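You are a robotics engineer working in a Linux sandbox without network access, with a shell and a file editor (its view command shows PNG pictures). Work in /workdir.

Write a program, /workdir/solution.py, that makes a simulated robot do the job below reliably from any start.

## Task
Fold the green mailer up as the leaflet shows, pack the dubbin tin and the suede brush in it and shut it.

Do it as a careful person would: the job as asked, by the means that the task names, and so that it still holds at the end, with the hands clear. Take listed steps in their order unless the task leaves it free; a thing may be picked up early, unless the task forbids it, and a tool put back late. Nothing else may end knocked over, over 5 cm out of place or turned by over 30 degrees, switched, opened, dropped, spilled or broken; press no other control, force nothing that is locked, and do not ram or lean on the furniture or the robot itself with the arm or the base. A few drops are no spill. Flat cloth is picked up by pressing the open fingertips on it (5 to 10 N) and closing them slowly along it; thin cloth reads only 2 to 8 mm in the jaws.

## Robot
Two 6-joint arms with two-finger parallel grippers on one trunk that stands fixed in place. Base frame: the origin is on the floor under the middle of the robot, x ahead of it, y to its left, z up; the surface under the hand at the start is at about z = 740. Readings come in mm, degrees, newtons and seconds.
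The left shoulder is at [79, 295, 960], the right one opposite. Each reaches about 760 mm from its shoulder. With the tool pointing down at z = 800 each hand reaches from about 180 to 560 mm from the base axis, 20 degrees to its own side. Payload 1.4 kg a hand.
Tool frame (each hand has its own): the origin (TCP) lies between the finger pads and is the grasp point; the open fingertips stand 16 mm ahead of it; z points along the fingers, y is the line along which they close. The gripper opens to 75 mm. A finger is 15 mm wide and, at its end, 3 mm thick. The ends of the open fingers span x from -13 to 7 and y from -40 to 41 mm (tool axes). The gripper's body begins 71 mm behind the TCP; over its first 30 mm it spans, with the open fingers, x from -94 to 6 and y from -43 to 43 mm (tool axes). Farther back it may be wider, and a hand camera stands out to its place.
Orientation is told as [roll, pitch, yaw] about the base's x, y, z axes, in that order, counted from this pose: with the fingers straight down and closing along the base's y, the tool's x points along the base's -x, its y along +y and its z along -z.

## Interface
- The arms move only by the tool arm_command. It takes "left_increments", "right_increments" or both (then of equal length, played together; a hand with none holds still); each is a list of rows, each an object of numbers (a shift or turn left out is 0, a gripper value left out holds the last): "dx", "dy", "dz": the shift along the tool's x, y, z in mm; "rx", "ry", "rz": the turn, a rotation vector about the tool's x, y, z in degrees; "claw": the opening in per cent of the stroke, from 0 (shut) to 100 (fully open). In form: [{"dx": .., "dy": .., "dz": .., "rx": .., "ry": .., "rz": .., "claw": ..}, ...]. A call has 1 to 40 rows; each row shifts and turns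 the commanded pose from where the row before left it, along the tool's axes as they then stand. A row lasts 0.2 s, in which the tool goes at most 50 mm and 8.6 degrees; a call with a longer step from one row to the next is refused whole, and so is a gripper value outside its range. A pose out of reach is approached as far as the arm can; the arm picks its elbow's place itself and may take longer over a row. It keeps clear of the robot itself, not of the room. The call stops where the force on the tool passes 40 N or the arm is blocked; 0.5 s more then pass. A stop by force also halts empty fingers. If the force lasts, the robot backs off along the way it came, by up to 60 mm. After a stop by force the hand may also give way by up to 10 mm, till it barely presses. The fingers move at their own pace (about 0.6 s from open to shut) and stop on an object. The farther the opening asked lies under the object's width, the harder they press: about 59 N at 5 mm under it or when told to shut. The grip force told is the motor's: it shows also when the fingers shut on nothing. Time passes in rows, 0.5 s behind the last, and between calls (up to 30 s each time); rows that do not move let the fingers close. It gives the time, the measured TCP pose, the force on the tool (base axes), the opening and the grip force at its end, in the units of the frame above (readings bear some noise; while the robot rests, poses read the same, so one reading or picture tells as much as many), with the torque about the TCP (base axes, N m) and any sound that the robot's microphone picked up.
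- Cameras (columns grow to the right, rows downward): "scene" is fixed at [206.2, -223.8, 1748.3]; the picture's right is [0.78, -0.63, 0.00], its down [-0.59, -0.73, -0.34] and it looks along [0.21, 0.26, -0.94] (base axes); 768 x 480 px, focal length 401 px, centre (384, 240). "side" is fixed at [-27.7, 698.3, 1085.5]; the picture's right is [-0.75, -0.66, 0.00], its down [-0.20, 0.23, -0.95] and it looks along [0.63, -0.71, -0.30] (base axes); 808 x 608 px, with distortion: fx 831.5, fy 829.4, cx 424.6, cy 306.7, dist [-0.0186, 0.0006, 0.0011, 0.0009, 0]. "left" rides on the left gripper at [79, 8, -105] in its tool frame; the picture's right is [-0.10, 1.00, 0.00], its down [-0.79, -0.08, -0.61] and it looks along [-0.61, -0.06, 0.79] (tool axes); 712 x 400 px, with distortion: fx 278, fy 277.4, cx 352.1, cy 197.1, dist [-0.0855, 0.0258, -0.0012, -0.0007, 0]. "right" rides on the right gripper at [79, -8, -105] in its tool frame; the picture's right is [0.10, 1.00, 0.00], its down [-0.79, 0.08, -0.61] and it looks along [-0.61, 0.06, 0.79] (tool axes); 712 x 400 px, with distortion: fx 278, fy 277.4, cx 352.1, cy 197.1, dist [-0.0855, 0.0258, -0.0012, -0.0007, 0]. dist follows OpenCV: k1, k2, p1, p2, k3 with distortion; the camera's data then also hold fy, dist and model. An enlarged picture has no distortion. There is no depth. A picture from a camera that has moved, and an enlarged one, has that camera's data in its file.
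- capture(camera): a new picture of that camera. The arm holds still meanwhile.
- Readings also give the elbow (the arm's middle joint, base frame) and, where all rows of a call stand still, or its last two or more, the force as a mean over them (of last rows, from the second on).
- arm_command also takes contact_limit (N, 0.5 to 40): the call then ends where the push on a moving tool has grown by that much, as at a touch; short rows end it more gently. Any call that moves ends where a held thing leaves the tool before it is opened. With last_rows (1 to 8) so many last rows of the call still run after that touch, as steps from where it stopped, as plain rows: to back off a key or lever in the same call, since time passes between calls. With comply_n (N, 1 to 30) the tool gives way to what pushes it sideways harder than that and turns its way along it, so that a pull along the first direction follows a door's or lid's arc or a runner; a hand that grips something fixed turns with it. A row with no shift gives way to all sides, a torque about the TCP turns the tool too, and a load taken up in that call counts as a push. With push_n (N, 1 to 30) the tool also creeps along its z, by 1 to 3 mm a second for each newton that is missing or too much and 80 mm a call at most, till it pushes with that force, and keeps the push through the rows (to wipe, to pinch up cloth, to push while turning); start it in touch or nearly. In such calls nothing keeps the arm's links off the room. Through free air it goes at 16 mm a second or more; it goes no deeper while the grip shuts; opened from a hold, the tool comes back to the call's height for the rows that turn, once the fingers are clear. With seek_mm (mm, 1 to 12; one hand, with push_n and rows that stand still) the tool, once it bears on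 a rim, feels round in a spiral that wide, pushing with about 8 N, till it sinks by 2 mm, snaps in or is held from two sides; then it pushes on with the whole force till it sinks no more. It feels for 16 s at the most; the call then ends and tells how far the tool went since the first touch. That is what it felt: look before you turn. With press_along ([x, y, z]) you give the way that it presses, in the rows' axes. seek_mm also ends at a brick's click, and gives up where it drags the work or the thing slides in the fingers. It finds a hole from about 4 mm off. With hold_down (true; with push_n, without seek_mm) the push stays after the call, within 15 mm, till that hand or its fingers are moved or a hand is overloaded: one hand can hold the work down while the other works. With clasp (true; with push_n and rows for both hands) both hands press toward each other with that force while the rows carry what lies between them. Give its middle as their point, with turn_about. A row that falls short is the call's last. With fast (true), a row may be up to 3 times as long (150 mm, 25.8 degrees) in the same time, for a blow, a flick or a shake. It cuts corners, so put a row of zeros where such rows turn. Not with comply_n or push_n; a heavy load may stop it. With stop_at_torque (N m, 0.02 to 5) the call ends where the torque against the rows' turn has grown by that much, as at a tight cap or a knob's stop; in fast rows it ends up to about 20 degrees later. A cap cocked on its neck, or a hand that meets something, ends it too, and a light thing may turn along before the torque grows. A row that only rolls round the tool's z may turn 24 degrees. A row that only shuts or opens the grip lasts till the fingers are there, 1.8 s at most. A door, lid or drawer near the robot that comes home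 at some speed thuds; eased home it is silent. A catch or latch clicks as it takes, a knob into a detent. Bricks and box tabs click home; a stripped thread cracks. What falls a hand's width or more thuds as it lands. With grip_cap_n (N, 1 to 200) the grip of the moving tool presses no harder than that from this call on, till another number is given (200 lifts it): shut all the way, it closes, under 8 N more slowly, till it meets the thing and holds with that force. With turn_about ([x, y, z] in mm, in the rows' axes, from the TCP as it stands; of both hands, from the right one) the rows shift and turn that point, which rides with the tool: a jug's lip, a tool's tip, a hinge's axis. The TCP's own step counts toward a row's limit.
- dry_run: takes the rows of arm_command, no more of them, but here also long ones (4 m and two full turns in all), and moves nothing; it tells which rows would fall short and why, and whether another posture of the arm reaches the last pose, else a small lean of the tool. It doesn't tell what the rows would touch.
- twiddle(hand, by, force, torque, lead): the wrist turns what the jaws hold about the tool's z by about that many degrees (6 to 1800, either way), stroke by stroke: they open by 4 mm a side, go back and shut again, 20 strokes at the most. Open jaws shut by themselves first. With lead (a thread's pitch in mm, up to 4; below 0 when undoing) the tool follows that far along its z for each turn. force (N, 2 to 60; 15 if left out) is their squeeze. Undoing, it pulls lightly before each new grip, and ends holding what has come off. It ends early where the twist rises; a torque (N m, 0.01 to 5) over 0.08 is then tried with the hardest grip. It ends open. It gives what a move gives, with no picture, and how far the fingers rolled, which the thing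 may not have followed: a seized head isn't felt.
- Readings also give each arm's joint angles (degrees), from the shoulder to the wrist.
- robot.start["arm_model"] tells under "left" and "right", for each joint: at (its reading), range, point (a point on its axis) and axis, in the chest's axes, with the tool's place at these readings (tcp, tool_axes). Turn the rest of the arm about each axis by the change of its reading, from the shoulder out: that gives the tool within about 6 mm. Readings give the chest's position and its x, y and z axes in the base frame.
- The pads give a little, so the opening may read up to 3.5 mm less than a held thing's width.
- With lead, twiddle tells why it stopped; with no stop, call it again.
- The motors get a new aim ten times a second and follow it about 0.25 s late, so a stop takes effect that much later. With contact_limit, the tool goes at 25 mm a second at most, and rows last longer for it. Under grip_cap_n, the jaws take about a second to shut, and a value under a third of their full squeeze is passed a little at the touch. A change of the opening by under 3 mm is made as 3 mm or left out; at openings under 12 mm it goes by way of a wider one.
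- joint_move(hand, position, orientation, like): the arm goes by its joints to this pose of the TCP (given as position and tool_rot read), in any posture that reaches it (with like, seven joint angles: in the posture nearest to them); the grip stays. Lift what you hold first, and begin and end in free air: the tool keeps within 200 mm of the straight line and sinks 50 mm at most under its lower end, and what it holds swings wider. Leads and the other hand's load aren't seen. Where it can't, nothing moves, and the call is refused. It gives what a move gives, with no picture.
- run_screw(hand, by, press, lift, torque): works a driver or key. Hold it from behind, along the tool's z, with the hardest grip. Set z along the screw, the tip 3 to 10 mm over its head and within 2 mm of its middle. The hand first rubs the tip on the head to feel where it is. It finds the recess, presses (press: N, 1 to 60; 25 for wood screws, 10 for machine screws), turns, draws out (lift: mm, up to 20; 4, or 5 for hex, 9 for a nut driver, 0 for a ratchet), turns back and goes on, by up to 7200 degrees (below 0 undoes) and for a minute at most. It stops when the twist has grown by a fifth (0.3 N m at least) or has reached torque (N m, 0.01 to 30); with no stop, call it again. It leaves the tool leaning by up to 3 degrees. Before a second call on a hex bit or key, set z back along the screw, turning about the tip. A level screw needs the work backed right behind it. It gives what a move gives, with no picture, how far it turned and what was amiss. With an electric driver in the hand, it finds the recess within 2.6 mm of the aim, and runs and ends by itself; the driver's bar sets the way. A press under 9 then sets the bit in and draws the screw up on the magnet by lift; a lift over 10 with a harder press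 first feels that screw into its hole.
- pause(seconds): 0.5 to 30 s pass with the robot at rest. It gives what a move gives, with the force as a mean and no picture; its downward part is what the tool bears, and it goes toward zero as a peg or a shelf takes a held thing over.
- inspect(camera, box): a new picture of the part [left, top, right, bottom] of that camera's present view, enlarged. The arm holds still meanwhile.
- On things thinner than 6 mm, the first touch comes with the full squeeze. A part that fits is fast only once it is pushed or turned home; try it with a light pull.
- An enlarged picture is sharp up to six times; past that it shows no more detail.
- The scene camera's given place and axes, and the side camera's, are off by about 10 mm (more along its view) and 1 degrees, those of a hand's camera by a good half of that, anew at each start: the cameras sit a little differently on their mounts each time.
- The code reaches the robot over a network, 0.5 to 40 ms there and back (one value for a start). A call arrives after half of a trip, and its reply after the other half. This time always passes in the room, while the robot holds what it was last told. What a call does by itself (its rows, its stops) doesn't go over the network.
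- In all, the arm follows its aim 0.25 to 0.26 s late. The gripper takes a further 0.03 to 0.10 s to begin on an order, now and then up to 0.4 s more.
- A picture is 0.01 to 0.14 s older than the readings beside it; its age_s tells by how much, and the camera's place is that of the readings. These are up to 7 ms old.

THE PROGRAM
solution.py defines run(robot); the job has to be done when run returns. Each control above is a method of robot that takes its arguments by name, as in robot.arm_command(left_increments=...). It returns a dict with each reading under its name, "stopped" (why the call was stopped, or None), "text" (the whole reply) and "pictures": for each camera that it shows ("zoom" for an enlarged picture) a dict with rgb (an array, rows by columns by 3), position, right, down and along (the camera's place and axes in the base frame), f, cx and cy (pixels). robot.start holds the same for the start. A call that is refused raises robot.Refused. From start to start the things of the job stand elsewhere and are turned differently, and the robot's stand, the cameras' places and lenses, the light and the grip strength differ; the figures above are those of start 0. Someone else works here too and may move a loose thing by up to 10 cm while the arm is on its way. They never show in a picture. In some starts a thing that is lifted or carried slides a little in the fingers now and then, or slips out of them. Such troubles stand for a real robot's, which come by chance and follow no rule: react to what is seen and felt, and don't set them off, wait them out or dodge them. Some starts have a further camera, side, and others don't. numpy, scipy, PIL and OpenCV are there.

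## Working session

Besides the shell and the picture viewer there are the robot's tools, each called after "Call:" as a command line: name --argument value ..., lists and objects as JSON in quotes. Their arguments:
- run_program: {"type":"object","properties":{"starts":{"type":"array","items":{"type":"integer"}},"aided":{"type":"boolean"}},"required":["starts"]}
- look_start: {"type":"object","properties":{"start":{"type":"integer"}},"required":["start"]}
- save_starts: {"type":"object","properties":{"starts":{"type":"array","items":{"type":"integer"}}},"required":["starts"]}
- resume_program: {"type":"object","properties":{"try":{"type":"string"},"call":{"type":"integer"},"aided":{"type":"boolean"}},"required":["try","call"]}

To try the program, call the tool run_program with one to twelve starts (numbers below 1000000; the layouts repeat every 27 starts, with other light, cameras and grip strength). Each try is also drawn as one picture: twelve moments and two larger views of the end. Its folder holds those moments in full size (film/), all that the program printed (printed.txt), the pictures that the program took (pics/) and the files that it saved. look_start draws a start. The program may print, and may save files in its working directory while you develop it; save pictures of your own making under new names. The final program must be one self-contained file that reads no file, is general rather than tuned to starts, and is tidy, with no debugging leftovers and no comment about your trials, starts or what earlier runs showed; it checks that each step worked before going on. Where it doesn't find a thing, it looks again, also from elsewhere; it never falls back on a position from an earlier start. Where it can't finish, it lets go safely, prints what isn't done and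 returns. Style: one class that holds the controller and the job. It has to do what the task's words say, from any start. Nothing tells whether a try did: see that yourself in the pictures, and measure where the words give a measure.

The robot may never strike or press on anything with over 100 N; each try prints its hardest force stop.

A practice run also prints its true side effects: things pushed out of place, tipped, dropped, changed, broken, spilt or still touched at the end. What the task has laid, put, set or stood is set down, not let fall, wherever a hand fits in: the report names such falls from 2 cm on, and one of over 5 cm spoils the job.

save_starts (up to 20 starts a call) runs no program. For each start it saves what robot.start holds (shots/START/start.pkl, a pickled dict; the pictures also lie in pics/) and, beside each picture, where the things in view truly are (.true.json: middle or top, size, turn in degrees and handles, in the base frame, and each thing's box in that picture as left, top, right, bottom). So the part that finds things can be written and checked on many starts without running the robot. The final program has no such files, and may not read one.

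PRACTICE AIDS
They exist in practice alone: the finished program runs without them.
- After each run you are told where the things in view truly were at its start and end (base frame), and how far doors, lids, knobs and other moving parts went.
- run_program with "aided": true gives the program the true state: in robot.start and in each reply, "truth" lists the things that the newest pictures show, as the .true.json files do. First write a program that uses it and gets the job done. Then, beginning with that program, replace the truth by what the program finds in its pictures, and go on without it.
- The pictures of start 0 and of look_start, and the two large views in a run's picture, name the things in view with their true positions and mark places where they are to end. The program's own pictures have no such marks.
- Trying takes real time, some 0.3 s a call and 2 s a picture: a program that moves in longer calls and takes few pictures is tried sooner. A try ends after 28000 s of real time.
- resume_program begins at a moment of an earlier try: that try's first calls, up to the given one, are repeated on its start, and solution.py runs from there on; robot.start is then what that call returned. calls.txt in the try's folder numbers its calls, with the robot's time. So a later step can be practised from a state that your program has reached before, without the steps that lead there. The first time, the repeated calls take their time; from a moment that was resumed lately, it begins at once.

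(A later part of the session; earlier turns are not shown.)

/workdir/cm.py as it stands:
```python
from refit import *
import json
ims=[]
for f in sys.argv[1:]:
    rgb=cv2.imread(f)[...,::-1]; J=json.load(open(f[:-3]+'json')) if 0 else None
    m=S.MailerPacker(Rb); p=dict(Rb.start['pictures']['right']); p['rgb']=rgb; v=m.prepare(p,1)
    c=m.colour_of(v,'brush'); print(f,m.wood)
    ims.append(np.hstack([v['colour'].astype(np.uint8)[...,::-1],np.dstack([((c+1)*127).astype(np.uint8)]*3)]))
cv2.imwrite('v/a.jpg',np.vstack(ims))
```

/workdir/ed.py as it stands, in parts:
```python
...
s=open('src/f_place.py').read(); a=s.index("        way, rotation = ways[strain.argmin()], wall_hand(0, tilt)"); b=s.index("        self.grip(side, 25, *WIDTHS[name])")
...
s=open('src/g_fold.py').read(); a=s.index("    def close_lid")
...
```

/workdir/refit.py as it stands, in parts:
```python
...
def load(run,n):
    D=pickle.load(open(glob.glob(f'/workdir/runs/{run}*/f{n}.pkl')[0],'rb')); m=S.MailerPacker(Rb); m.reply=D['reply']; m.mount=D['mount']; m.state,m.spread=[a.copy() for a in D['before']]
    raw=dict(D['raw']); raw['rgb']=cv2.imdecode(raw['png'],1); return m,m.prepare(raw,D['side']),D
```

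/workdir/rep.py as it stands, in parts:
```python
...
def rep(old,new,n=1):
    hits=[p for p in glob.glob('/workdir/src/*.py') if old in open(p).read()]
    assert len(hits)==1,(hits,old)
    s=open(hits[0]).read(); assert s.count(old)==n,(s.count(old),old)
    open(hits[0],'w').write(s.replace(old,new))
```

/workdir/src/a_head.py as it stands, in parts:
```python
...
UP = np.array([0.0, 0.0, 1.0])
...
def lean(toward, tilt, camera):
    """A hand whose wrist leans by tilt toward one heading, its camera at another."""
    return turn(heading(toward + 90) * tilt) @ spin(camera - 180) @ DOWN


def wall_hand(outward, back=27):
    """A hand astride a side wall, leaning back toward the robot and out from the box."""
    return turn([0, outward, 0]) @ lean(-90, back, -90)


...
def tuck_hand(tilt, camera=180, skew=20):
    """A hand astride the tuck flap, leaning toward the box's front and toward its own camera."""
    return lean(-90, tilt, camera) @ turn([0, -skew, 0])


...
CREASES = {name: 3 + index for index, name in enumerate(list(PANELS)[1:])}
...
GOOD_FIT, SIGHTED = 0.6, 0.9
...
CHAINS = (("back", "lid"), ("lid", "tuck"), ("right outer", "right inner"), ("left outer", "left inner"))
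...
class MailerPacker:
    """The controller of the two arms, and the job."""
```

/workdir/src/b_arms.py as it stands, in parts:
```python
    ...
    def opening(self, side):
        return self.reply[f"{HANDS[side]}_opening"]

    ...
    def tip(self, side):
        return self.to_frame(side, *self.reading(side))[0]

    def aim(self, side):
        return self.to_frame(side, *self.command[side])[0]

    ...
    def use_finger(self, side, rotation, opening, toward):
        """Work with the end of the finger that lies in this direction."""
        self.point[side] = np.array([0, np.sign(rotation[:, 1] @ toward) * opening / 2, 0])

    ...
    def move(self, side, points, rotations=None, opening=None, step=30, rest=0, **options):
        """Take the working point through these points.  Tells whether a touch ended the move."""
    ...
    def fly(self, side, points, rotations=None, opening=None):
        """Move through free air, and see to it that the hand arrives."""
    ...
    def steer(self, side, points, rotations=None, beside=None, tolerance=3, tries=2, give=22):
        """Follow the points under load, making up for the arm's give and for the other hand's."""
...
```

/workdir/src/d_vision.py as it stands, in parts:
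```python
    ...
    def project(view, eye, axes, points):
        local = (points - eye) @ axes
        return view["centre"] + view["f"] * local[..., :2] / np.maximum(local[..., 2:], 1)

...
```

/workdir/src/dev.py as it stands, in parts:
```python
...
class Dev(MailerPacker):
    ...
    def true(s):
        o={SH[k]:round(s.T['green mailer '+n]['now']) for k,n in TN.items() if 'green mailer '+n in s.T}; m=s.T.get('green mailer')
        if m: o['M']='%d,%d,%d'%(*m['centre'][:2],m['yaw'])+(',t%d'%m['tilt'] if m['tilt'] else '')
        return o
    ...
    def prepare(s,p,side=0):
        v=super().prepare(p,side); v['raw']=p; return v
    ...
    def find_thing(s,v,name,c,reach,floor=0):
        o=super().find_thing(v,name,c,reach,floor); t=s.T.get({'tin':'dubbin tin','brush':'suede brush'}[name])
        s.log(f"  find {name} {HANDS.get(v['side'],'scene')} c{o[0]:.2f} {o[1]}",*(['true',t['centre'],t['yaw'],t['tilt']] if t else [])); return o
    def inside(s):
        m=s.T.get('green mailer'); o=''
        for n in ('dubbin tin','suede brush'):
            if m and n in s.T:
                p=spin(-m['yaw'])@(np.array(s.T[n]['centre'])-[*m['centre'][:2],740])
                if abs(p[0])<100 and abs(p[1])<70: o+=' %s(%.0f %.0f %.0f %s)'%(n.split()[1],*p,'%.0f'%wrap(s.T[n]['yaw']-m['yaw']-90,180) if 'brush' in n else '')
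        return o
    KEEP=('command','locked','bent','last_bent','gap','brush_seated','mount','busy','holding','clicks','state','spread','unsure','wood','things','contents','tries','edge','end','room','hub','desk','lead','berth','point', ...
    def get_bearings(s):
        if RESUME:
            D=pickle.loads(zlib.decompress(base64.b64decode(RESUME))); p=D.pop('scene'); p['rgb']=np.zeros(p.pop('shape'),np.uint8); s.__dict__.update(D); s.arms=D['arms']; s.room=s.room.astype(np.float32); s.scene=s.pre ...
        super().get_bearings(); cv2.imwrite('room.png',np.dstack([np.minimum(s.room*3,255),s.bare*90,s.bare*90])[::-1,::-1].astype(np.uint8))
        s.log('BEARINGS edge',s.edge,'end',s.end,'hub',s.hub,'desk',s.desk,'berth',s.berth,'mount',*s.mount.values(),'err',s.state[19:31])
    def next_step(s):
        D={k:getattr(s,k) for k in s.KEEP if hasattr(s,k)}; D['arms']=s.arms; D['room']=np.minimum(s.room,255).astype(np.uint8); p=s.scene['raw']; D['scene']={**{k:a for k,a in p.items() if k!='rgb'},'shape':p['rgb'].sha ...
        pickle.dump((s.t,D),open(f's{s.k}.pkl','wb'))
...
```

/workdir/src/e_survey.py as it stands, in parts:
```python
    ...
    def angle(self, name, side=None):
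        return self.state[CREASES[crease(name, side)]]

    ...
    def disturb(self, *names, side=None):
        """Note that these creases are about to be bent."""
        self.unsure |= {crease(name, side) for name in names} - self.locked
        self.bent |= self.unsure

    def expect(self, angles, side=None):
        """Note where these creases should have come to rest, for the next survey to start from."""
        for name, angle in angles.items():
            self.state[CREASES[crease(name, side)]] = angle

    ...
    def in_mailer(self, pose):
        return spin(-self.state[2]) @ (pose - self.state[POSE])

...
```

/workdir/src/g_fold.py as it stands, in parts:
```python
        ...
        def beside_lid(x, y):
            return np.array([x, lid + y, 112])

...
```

View /workdir/v/a.jpg

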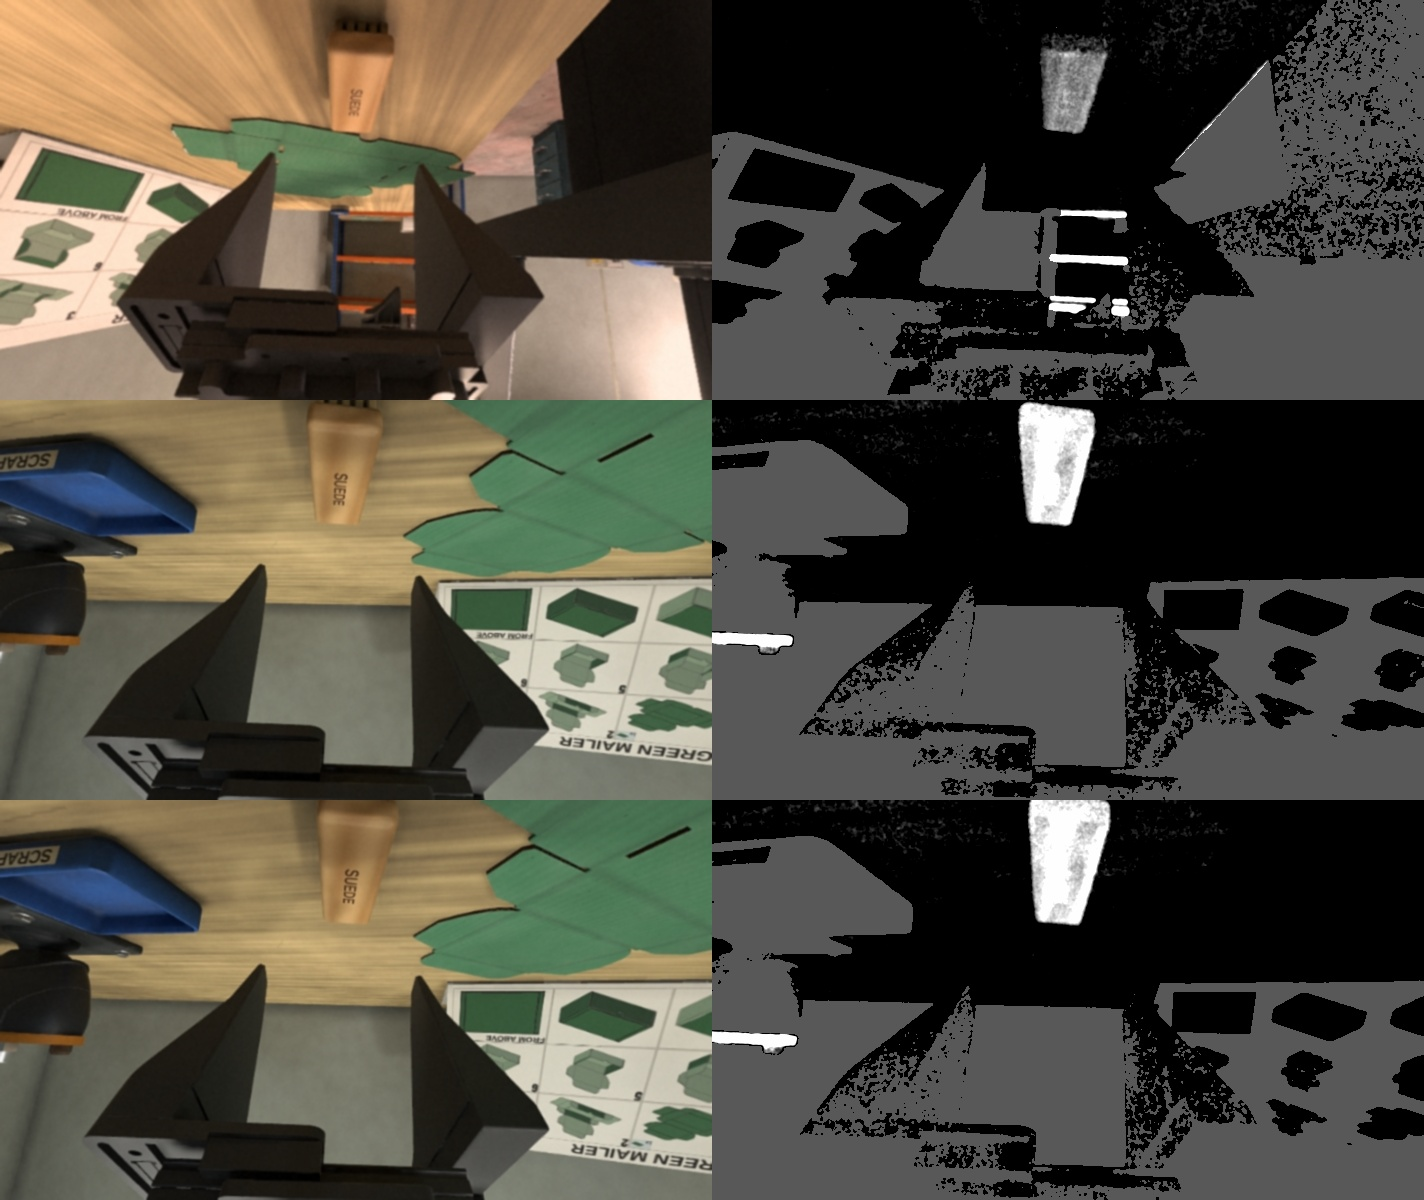

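```bash
cd /workdir && cp -r src src_091 && grep -n 'FINGER\b\|SIGHTED\|"tuck"' src/?_*.py | cut -c1-170 && cat > ed9.py <<'E'
from rep import rep
# gripper mask
rep('''# A finger's cross-sections (z from the tip, span in x, thickness), and the peaks of the open fingers.
FINGER = ((2, (-9, 7), 3), (-24, (-31, 8), 7), (-50, (-56, 8), 17))
''','''# A finger's cross-sections (z from the tip, span in x, thickness), the palm, and the peaks of the open fingers.
FINGER = ((2, (-9, 7), 3), (-24, (-31, 8), 7), (-50, (-56, 8), 17), (-72, (-60, 8), 22))
PALM = list(product((-94, 8), (-62, 62), (-72, -110)))
''')
rep('''        for sign in (1, -1):
            inner = self.opening(side) / 2 - 2
            finger = [(x, sign * (inner + y), z) for z, xs, thick in FINGER for x in xs for y in (0, thick + 4)]
            hull = cv2.convexHull(self.project(view, view["eye"], view["axes"], np.array(finger)).astype(np.int32))
''','''        inner = self.opening(side) / 2 - 2
        finger = np.array([(x, inner + y, z) for z, xs, thick in FINGER for x in xs for y in (0, thick + 4)])
        for part in (finger, finger * (1, -1, 1), np.array(PALM)):
            hull = cv2.convexHull(self.project(view, view["eye"], view["axes"], part).astype(np.int32))
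''')
# only worked creases are searched
rep('''        singles = [(name,) for name in CREASES if name in unsure and not name.endswith("top")]
        pairs = [pair for pair in CHAINS if thorough and set(pair) <= set(unsure)]
''','''        worked = self.bent.intersection(unsure)
        singles = [(name,) for name in CREASES if name in worked and not name.endswith("top")]
        pairs = [pair for pair in CHAINS if thorough and set(pair) <= worked]
''')
rep('''        self.disturb("lid", "tuck")
        self.move(side, [(0, 256, z - 1)''','''        self.disturb("lid")
        self.move(side, [(0, 256, z - 1)''')
rep('self.disturb("front", "back", "lid", "tuck")\n','self.disturb("front", "back", "lid")\n')
rep('{"back": 30, "lid": 28, "tuck": -4}','{"back": 30, "lid": 28}')
rep('self.disturb("front", "back", "lid", "tuck", "back ear", side=1)','self.disturb("front", "back", "lid", "back ear", side=1)')
rep('self.disturb("lid", "tuck", "back")','self.disturb("lid", "back")')
rep('''        self.expect({"tuck": 54})
''','''        self.expect({"tuck": 54})
        self.unsure.remove("tuck")
''')
# glance
rep('''        for play, unsure, enough in ((1, (), GOOD_FIT), (2, self.unsure | self.last_bent, 0.78), (3, (), 0.45)):
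''','''        bent = self.unsure | self.last_bent
        for play, unsure, enough in ((1, (), GOOD_FIT), (1, bent, GOOD_FIT + 0.03), (3, bent, 0.8), (1, (), 0.45)):
''')
# brush colour
rep('''        redder = np.clip((hue - wood_hue - 0.06) / 0.04, -1, 1)
        if name == "brush":
            return np.where(dull > 0, -0.3, np.minimum(redder, (wood_hue + 0.3 - hue) / 0.04).clip(-1)).astype(np.float32)
''','''        redder = np.clip(18 * (hue - wood_hue) / (1 - wood_hue) - 1.5, -1, 1)
        if name == "brush":
            beech = np.minimum(redder, (wood_hue + 0.3 - hue) / 0.04).clip(-1)
            return np.where(dull > 0, -0.3, beech).astype(np.float32)
''')
rep('GOOD_FIT, SIGHTED = 0.6, 0.9','GOOD_FIT, SIGHTED, CONFIRMED = 0.6, 0.9, 0.6')
rep('''        if contrast > SIGHTED and abs(x) < 20 and abs(y) < 25:
            return x, y
        if self.tries[self.goal] < 3:
            raise RuntimeError(f"the {name} is not where it was")
''','''        if contrast > CONFIRMED and abs(x) < 20 and abs(y) < 25:
            return x, y
        missed, self.missed = self.missed, self.things[name][:2]
        if np.linalg.norm(self.missed - missed) > 8:
            raise RuntimeError(f"the {name} is not where it was")
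''')
rep('''        """Where this hand's camera sees a thing in the frame, which has its origin where the thing should be."""''',
'''        """Where this hand's camera sees a thing, in a frame that has its origin where the thing should be.

        If it is missed twice at a place where the scene camera keeps finding it, the scene camera is believed.
        """''')
rep('''        self.wood, self.things, self.tries = {}, {}, Counter()
''','''        self.wood, self.things, self.missed, self.tries = {}, {}, np.zeros(2), Counter()
''')
rep('[(0, -25, 170), (0, -25, 75)], wall_hand(0, tilt), 75','[(0, -35, 170), (0, -35, 75)], wall_hand(0, tilt), 75')
rep('self.fly(side, (x, y, floor + 70))','self.fly(side, [(x, y, floor + 40), (x, y - 25, floor + 65)])')
rep('''        if contrast < SIGHTED:
            raise RuntimeError("the brush cannot be made out")
        x, y, slant = self.in_mailer(seen)
''','''        if contrast < CONFIRMED:
            raise RuntimeError("the brush cannot be made out")
        x, _, slant = self.in_mailer(seen)
''')
rep('spot = (x, np.clip(y, -4, 4), 0) + slant @ (0, 4, 0)','spot = (x, 0, 0) + slant @ (0, 4, 0)')
rep('TRIES = 5','TRIES = 7')
# wing check
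rep('''        self.steer(side, beside_lid(104, 16), tries=3)
        self.steer(side, [beside_lid(103, -10), beside_lid(94, -22), beside_lid(78, -27)], beside=-side)
''','''        x = 104 + (0, 5, -4)[(self.tries[self.goal] - 1) % 3]
        self.steer(side, beside_lid(x, 16), tries=3)
        self.steer(side, [beside_lid(x - 1, -10), beside_lid(x - 10, -22), beside_lid(78, -27)], beside=-side)
        if np.linalg.norm(self.aim(side) - self.tip(side)) > 24:
            self.move(side, [self.tip(side), beside_lid(140, 10), (200, 0, 130)])
            raise RuntimeError("the wing does not give")
''')
# squaring
rep('''            self.fly(side, [(200, 0, 110), (190, 95, 60), (130, 95, 30), (68, 85, 28)], lean(0, 58, -90))
            self.move(side, (68, 53, 28), step=6, rest=5)
            self.move(side, (68, 76, 28), step=1)
''','''            self.fly(side, [(200, 0, 110), (190, 95, 60), (130, 95, 30), (71, 85, 28)], lean(0, 63, -90))
            self.move(side, (71, 53, 28), step=6, rest=5)
            self.move(side, (71, 76, 28), step=1)
''')
rep('''            if min(self.angle("front"), self.angle("back")) < 83 and self.tries[square] <= self.tries[roll]:
''','''            if min(self.angle("front"), self.angle("back")) < (83 if self.tries[square] < self.tries[roll] + 2 else 0):
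''')
# close lid
rep('''        self.use_finger(1, tuck_hand(30), 32, (0, 1, 0))
        self.move(1, self.tip(1) - UP * 4, tuck_hand(14), step=10)
''','''        self.steer(1, [(0, -46, 51), (0, -51, 53), (0, -57, 56)], [tuck_hand(tilt) for tilt in (36, 25, 14)], -1)
''')
E
python3 ed9.py && sed -i "s/'locked','bent'/'locked','missed','bent'/" src/dev.py && cat > bc.py <<'E'
from refit import *
import json,os
for d in sorted(glob.glob('shots/*'),key=lambda s:int(s.split('/')[1])):
    st=pickle.load(open(d+'/start.pkl','rb'))
    class R: start=st
    m=S.MailerPacker(R); v=m.prepare(st['pictures']['scene']); T={t['name']:t for t in (lambda j:j if isinstance(j,list) else j.get('things',j))(json.load(open(glob.glob(d+'/pics/*scene.true.json')[0])))}
    c,p=m.find_thing(v,'brush',(500,0),400); t=T.get('suede brush')
    print(d[6:],'%.2f h%.2f'%(c,m.wood[0][1]),'%.0f'%np.linalg.norm(p[:2]-t['centre'][:2]) if t else '-',end=' | ',flush=True)
E
python3 bc.py; python3 cm.py runs/091_start12/pics/058_right.png
```

```text
src/a_head.py:98:        "tuck": ("lid", (0, 206.1), (1, 0), np.vstack([tuck, tuck[::-1] * (-1, 1)])),
src/a_head.py:138:GOOD_FIT, SIGHTED = 0.6, 0.9
src/a_head.py:140:CHAINS = (("back", "lid"), ("lid", "tuck"), ("right outer", "right inner"), ("left outer", "left inner"))
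src/a_head.py:143:FINGER = ((2, (-9, 7), 3), (-24, (-31, 8), 7), (-50, (-56, 8), 17))
src/a_head.py:151:SPANS = {"front": (-3, 108), "back": (-3, 108), "lid": (-60, 96), "tuck": (-18, 126), "ear": (-96, 120),
src/d_vision.py:29:            finger = [(x, sign * (inner + y), z) for z, xs, thick in FINGER for x in xs for y in (0, thick + 4)]
src/e_survey.py:85:        view, self.last_bent = self.capture(1), {"lid", "tuck"}
src/e_survey.py:98:            if contrast > SIGHTED:
src/e_survey.py:110:            if contrast > SIGHTED:
src/f_place.py:52:        if contrast > SIGHTED and abs(x) < 20 and abs(y) < 25:
src/f_place.py:152:        if contrast < SIGHTED:
src/f_place.py:249:        self.disturb("lid", "tuck", "back")
src/g_fold.py:15:        self.disturb("lid", "tuck")
src/g_fold.py:45:        self.disturb("front", "back", "lid", "tuck")
src/g_fold.py:62:        self.expect({"back": 30, "lid": 28, "tuck": -4})
src/g_fold.py:108:        self.disturb("front", "back", "lid", "tuck", "back ear", side=1)
src/g_fold.py:311:        ajar, tuck = self.ajar(), self.angle("tuck")
src/g_fold.py:315:        self.disturb("lid", "tuck")
src/g_fold.py:327:        self.expect({"tuck": 54})
src/g_fold.py:345:        ajar, tuck = self.ajar(), np.clip(self.angle("tuck"), 42, 65)
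src/g_fold.py:351:        self.expect({"lid": 88, "tuck": 90})
src/g_fold.py:382:        self.expect({"lid": 180 - self.angle("back") - np.degrees(self.gap / 90), "tuck": 90})
src/h_job.py:70:        if self.angle("tuck") < 36:
0 1.35 h0.33 19 | 1 1.51 h0.30 38 | 2 1.29 h0.28 8 | 3 1.50 h0.26 32 | 4 1.72 h0.16 20 | 5 1.64 h0.21 14 | 6 1.52 h0.32 12 | 7 1.64 h0.25 33 | 8 1.69 h0.32 33 | 9 1.63 h0.20 12 | 10 0.97 h0.31 20 | 11 1.13 h0.30 21 | 12 1.29 h0.33 11 | 13 1.60 h0.29 9 | 14 1.64 h0.10 11 | 15 1.53 h0.32 40 | 16 1.73 h0.22 1 | 17 1.74 h0.25 17 | 18 1.12 h0.25 11 | 19 1.67 h0.29 23 | 20 1.65 h0.29 7 | 21 1.29 h0.22 9 | 22 0.45 h0.34 682 | 23 1.70 h0.25 8 | 24 1.23 h0.29 6 | 25 1.22 h0.32 20 | 26 1.57 h0.29 14 | 27 1.67 h0.22 10 | 28 1.63 h0.30 36 | 29 1.69 h0.28 19 | 30 1.69 h0.30 25 | 31 1.68 h0.30 15 | 32 1.69 h0.24 40 | 33 1.57 h0.32 10 | 34 0.94 h0.29 23 | 35 1.66 h0.32 8 | 36 1.56 h0.35 5 | 37 0.52 h0.40 113 | 38 0.48 h0.22 397 | 39 1.27 h0.31 23 | runs/091_start12/pics/058_right.png {1: (np.float32(0.097403646), np.float32(0.4520344))}
```

```bash
cd /workdir && python3 mk.py dev '' && wc -l src/*.py && cat mk.py
```

```text
   164 src/a_head.py
   283 src/b_arms.py
    74 src/c_model.py
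   306 src/d_vision.py
    88 src/dev.py
   199 src/e_survey.py
   276 src/f_place.py
   386 src/g_fold.py
   127 src/h_job.py
  1903 total
"""mk.py final | mk.py dev [stop-words] [run step [nsteps]]"""
import sys,glob,pickle,base64,zlib
src=''.join(open(f).read() for f in sorted(glob.glob('src/?_*.py')))
if sys.argv[1]=='dev':
    a=sys.argv[2:]; stop=a[0] if a else ''; res=''; last=200
    if len(a)>1:
        r=glob.glob(f'runs/{a[1]}*')[0]; t,D=pickle.load(open(f'{r}/s{a[2]}.pkl','rb')); res=base64.b64encode(zlib.compress(pickle.dumps(D))).decode()
        if len(a)>3: last=int(a[2])+int(a[3])
        print(r[5:],[l.split()[0] for l in open(r+'/calls.txt') if len(l.split())>1 and l.split()[1]==str(t)])
    src=src[:src.index('\n\ndef run(robot)')]+open('src/dev.py').read()+f'STOP={stop!r}; LAST={last}\nRESUME={res!r}\n'
import os
if sys.argv[1]=='dev' and os.environ.get('EXP'): src+=open('exp.py').read()
compile(src,'s','exec'); open('solution.py','w').write(src)
```

```bash
cd /workdir && cat src/h_job.py && cat src/dev.py
```

```text
    # ------------------------------------------------------------ the job

    def place_blank(self):
        """The next move that brings the flat blank to where its lid points at one hand, if any is needed."""
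        angle = wrap(self.berth[2] - self.state[2])
        if abs(angle) > 14:
            astray = self.hub - self.in_room(BLANK_CENTRE)[:2]
            if np.linalg.norm(astray) < 140 and (push := self.plan_push(self.state[POSE], angle)[1]):
                return f"turn the blank by up to {abs(angle) // 30 * 30 + 30:.0f} degrees", self.turn_blank, *push
            poses = [self.state[POSE] + (*(astray + shift), 0) for shift in product(range(-75, 76, 25), repeat=2)]
            worth = np.reshape([self.plan_push(pose, angle)[0] for pose in poses], (7, 7)).clip(-20)
            best = cv2.blur(worth, (3, 3)).ravel() + worth.ravel()
            if worth.flat[best.argmax()] == -20:
                raise LookupError("there is no room to turn the blank")
            return "slide the blank to where it can be turned", self.drag_blank, poses[best.argmax()]
        if not self.at(self.berth, 30, 14):
            return "slide the blank between the hands", self.drag_blank, self.berth
        return None

    def next_wall_step(self):
        """The next step toward standing front and back walls, if any is needed."""
        front, back, lid = map(self.angle, ("front", "back", "lid"))
        if front < 8 and back < 12 and lid < 10:
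            return self.place_blank() or ("lift the tuck flap", self.lift_tuck, self.lead)
        if not self.at(self.berth, 70, 180):
            return "slide the blank back between the hands", self.drag_blank, self.berth
        if front < 6 or back < 12:
            return "break the walls' creases", self.break_creases, self.lead
        fronts, backs = self.tries["raise the front wall"], self.tries["raise the back wall"]
        if back < 55 and front < (81 if fronts < 2 and not backs else 65):
            return "raise the front wall", self.raise_front, self.lead
        if back < (78 if backs < 2 else 65):
            return "raise the back wall", self.raise_back, self.lead
        return None

    def next_side_step(self):
        """The next step toward finished side walls, if any is needed."""
        for side, word in HANDS.items():
            if self.angle("outer", side) < 20 and min(self.angle(f"{end} ear", side) for end in ("front", "back")) < 70:
                return f"fold the {word} ears in", self.fold_ears, side
        for side, word in HANDS.items():
            outer, flap = self.angle("outer", side), self.flap(side)
            square, stand = f"square the walls for the {word} side", f"raise the {word} wall"
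            roll = f"roll the {word} wall in"
            if crease("outer", side) in self.locked:
                continue
            if 2 * outer + flap < 13:
                return f"curl the {word} flap", self.curl_flap, side
            if min(self.angle("front"), self.angle("back")) < (83 if self.tries[square] < self.tries[roll] + 2 else 0):
                return square, self.square_walls, side
            if outer < 25 or flap < 55 and self.tries[stand] < 2 + self.tries[roll]:
                return stand, self.raise_side, side
            return roll, self.roll_wall, side
        return None

    def next_lid_step(self):
        """The next step toward a shut lid, if any is needed."""
        if self.ajar() < 35:
            return ("press the lid home", self.press_lid) if self.gap > 5 or self.ajar() > 14 else None
        for side, word in HANDS.items():
            if self.angle("wing", side) < 88 and not self.tries["turn the box sideways"]:
                if not self.at((*self.desk, -90), 32, 10):
                    return "turn the box to face the robot", self.swing_box, (*self.desk, -90)
                return f"fold the {word} wing", self.fold_wing, side
        if not self.at((self.desk[0] - 10, 0, 0), *((90, 35) if self.tries["bend the tuck flap"] else (40, 12))):
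            return "turn the box sideways", self.swing_box, (self.desk[0] - 10, 0, 0)
        if not self.brush_seated and self.tries["push the brush back"] < 3:
            return "push the brush back", self.seat_brush
        if self.angle("tuck") < 36:
            return "bend the tuck flap", self.bend_tuck
        return "close the lid", self.close_lid

    def next_step(self):
        """What is to be done next: its description, its method and the method's arguments."""
        if not self.things:
            return self.next_lid_step()
        for name in self.things:
            if not self.wall_down(-1) and self.parking(name)[1] > 18 and self.tries[f"set the {name} aside"] < 3:
                return f"set the {name} aside", self.park, name
        if not self.tries["turn the box to face the robot"] and (step := self.next_wall_step()):
            return step
        if not self.at((*self.desk, -90), 32, 10):
            return "turn the box to face the robot", self.swing_box, (*self.desk, -90)
        name = "brush" if "brush" in self.things else "tin"
        return self.next_side_step() or (f"pack the {name}", self.pack, name)

    def attempt(self, step, *arguments):
        """Run a step, and look at what came of it."""
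        try:
            step(*arguments)
        except (RuntimeError, self.robot.Refused) as trouble:
            print(f"{self.goal}: {trouble}")
            self.command = {side: self.reading(side) for side in HANDS}
        if step in (self.close_lid, self.press_lid):
            self.review_lid()
        else:
            self.survey()
        if step == self.pack:
            self.check_packed(*arguments)
        elif step == self.roll_wall:
            self.check_wall(*arguments)
        elif step == self.park:
            self.spot(*arguments)
        elif self.tries[self.goal] > 1:
            for name in self.things:
                self.spot(name)

    def run(self):
        try:
            self.get_bearings()
            while step := self.next_step():
                self.goal = step[0]
                self.tries[self.goal] += 1
                if self.tries[self.goal] > TRIES:
                    raise LookupError(f"{TRIES} tries were not enough")
                self.attempt(*step[1:])
            print("The mailer is folded, packed and shut.")
        except (LookupError, RuntimeError, self.robot.Refused) as trouble:
            print(f"Not done: could not {self.goal} ({trouble}); the steps after that are left undone.")
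            for side in list(self.busy):
                with suppress(RuntimeError, self.robot.Refused):
                    self.retire(side)


def run(robot):
    MailerPacker(robot).run()


import pickle, time, traceback, base64, zlib, sys
np.set_printoptions(precision=1, suppress=True, linewidth=200)
TN={'front':'front wall','back':'back wall','lid':'lid','tuck':'tuck flap'}
for w in ('left','right'): TN.update({f'{w} front ear':f'{w} front ear',f'{w} back ear':f'{w} back ear',f'{w} outer':f'{w} outer wall',f'{w} top':f'{w} wall top',f'{w} inner':f'{w} inner wall',f'{w} wing':f'{w} lid wing'})
SH={n:{'front':'F','back':'B','lid':'lid','tuck':'tk'}.get(n) or ''.join(w[0] for w in n.split()) for n in CREASES}
class Spy:
    def __init__(s,r): s.r=r; s.start=r.start; s.Refused=r.Refused; s.n=0; s.d=None
    def __getattr__(s,k):
        def f(**kw):
            o=getattr(s.r,k)(**kw); s.n+=1; s.d.note(o); return o
        return f
class Dev(MailerPacker):
    def __init__(s,robot):
        s.f=open('log.txt','w',buffering=1); s.T={}; s.shown={}; s.t=0; s.k=0; s.nv=0; s.goal=''
        spy=Spy(robot); spy.d=s; super().__init__(spy); s.note(robot.start)
    def log(s,*a): print(*a,file=s.f)
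    def note(s,r):
        s.t=r.get('t',s.t); s.T.update({t['name']:t for t in r.get('truth',[])})
    def true(s):
        o={SH[k]:round(s.T['green mailer '+n]['now']) for k,n in TN.items() if 'green mailer '+n in s.T}; m=s.T.get('green mailer')
        if m: o['M']='%d,%d,%d'%(*m['centre'][:2],m['yaw'])+(',t%d'%m['tilt'] if m['tilt'] else '')
        return o
    def delta(s):
        now=s.true(); now['in']=s.inside() or 0; o=' '.join(f'{k}={v}' for k,v in now.items() if v!=s.shown.get(k,0)); s.shown=now; return o
    def line(s,side,tag):
        fr=sys._getframe(2); names=[]
        while fr and fr.f_code.co_name not in('attempt','run'): names.append(fr.f_code.co_name); fr=fr.f_back
        names=[n for n in names[::-1][1:] if n not in('move','shift')]
        f=lambda v:' '.join('%.0f'%(x+0) for x in np.round(v)+0.); a=s.tip(side)
        F=s.basis.T@np.array(s.reply[HANDS[side]+'_contact_force']); r=s.reply
        s.log(f"  [{s.t:.0f}] {HANDS[side][0]} {'.'.join(names)[:14]}{tag} ({f(a)}) e({f(s.aim(side)-a)}) F({f(F)}) o{s.opening(side):.0f}{' H%.0f'%np.linalg.norm(r[HANDS[-side]+'_contact_force']) if -side in s.busy else ''} |",s.delta(),(r.get('stopped') or '')[:40],r.get('heard') or '',*['SHORT '+str(r[k])[:90] for k in r if 'out of reach' in k])
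    def send(s,side,rows,**o):
        try: return super().send(side,rows,**o)
        finally: s.line(side,'')
    def wait(s,t):
        super().wait(t)
        if t>.5: s.log(f'  wait {t} |',s.delta())
    def overlay(s,v,tag):
        im=v['colour'].astype(np.uint8).copy(); i,px,w=s.green_edges(v,s.state); ok=s.edge_profiles(v,px,w,np.arange(-1.5,1.6)).max(1,initial=0)>.35
        for q,k in zip(px,ok): cv2.circle(im,tuple(map(int,q*8)),10,(255,255,0) if k else (255,0,0),-1,cv2.LINE_AA,3)
        cv2.putText(im,f'{s.nv} {tag}',(5,20),0,.6,(255,255,255),2); cv2.imwrite(f'o{s.nv}.jpg',im[...,::-1])
    def prepare(s,p,side=0):
        v=super().prepare(p,side); v['raw']=p; return v
    def fit_mailer(s,v,unsure=(),search=None,thorough=False,enough=GOOD_FIT):
        s.nv+=1; before=(s.state.copy(),s.spread.copy()); t=time.process_time(); side=v['side']
        tip0=side and s.tip(side); q=super().fit_mailer(v,unsure,search,thorough,enough)
        raw={k:a for k,a in v['raw'].items() if k!='rgb'}; raw['png']=cv2.imencode('.png',np.ascontiguousarray(v['raw']['rgb']))[1]
        pickle.dump(dict(raw=raw,side=side,reply={k:a for k,a in s.reply.items() if k not in('pictures','truth')},mount=s.mount,before=before,unsure=set(unsure),search=search,T=s.T,after=s.state),open(f'f{s.nv}.pkl','wb'))
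        s.overlay(v,f"{HANDS.get(side,'scene')} {q or 0:.2f} {s.goal}"); T=s.true(); m=s.T.get('green mailer'); e=''
        if m: e='dM(%.0f %.0f %.1f)'%(*(s.state[:2]-m['centre'][:2]),wrap(s.state[2]-m['yaw']))
        bad=' '.join(f'{SH[n]}:{s.state[k]:.0f}/{T[SH[n]]}' for n,k in CREASES.items() if SH[n] in T and n[-3:] not in('top','ner') and abs(s.state[k]-T[SH[n]])>(3 if n in LONG_ARMED else 7))
        for w in('left','right'):
            a=s.state[CREASES[w+' top']]+s.state[CREASES[w+' inner']]; b=T.get(w[0]+'t',0)+T.get(w[0]+'i',0)
            if abs(a-b)>12: bad+=f' {w[0]}sum:{a:.0f}/{b}'
        s.log(f"{'  ' if side else ' '}fit{s.nv} {HANDS.get(side,'scene')} q{q or 0:.2f}/{s.agreement(v,s.state)[1]} {e}",s.state[JOINTS[side]] if side else '',bad and 'OFF '+bad,('THOROUGH '+','.join(SH[n] for n in unsure)) if thorough and unsure else '','%.1fs'%(time.process_time()-t))
        return q
    def find_thing(s,v,name,c,reach,floor=0):
        o=super().find_thing(v,name,c,reach,floor); t=s.T.get({'tin':'dubbin tin','brush':'suede brush'}[name])
        s.log(f"  find {name} {HANDS.get(v['side'],'scene')} c{o[0]:.2f} {o[1]}",*(['true',t['centre'],t['yaw'],t['tilt']] if t else [])); return o
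    def inside(s):
        m=s.T.get('green mailer'); o=''
        for n in ('dubbin tin','suede brush'):
            if m and n in s.T:
                p=spin(-m['yaw'])@(np.array(s.T[n]['centre'])-[*m['centre'][:2],740])
                if abs(p[0])<100 and abs(p[1])<70: o+=' %s(%.0f %.0f %.0f %s)'%(n.split()[1],*p,'%.0f'%wrap(s.T[n]['yaw']-m['yaw']-90,180) if 'brush' in n else '')
        return o
    KEEP=('command','locked','missed','bent','last_bent','gap','brush_seated','mount','busy','holding','clicks','state','spread','unsure','wood','things','contents','tries','edge','end','room','hub','desk','lead','berth','point','goal','k','nv')
    def get_bearings(s):
        if RESUME:
            D=pickle.loads(zlib.decompress(base64.b64decode(RESUME))); p=D.pop('scene'); p['rgb']=np.zeros(p.pop('shape'),np.uint8); s.__dict__.update(D); s.arms=D['arms']; s.room=s.room.astype(np.float32); s.scene=s.prepare(p); s.reply=s.robot.start; [s.lock({'front ear':90,'back ear':90,'outer':90,'top':80,'inner':99},k) or (crease('outer',-k) in s.locked and s.lock({'front':89.5,'back':90.3})) for k in HANDS if 'locked' not in D and s.angle('outer',k)>80]; return
        super().get_bearings(); cv2.imwrite('room.png',np.dstack([np.minimum(s.room*3,255),s.bare*90,s.bare*90])[::-1,::-1].astype(np.uint8))
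        s.log('BEARINGS edge',s.edge,'end',s.end,'hub',s.hub,'desk',s.desk,'berth',s.berth,'mount',*s.mount.values(),'err',s.state[19:31])
    def next_step(s):
        D={k:getattr(s,k) for k in s.KEEP if hasattr(s,k)}; D['arms']=s.arms; D['room']=np.minimum(s.room,255).astype(np.uint8); p=s.scene['raw']; D['scene']={**{k:a for k,a in p.items() if k!='rgb'},'shape':p['rgb'].shape}
        pickle.dump((s.t,D),open(f's{s.k}.pkl','wb'))
        st=super().next_step(); s.log(f"#{s.k} t{s.t:.1f} [{' '.join(f'{k}={v}' for k,v in s.true().items() if v not in (0,1,-1))}]{s.inside()} ->",st and st[0]); s.k+=1
        if st and STOP and any(w in st[0] for w in STOP.split('|')) or s.k>LAST: raise SystemExit
        return st
def run(robot):
    if RESUME: robot.start.setdefault('arm_model',None); robot.start.setdefault('chest position',[0,0,960])
    d=Dev(robot); t=time.time(); import builtins
    globals()['print']=lambda *a,file=None:builtins.print(*([] if file else ['!!']),*a,file=d.f)
    try: d.run()
    except SystemExit: pass
    except Exception: d.log('!! EXC',traceback.format_exc()[-900:])
    d.log('END t%.0f calls %d wall %.0f'%(d.t,d.robot.n,time.time()-t))
```

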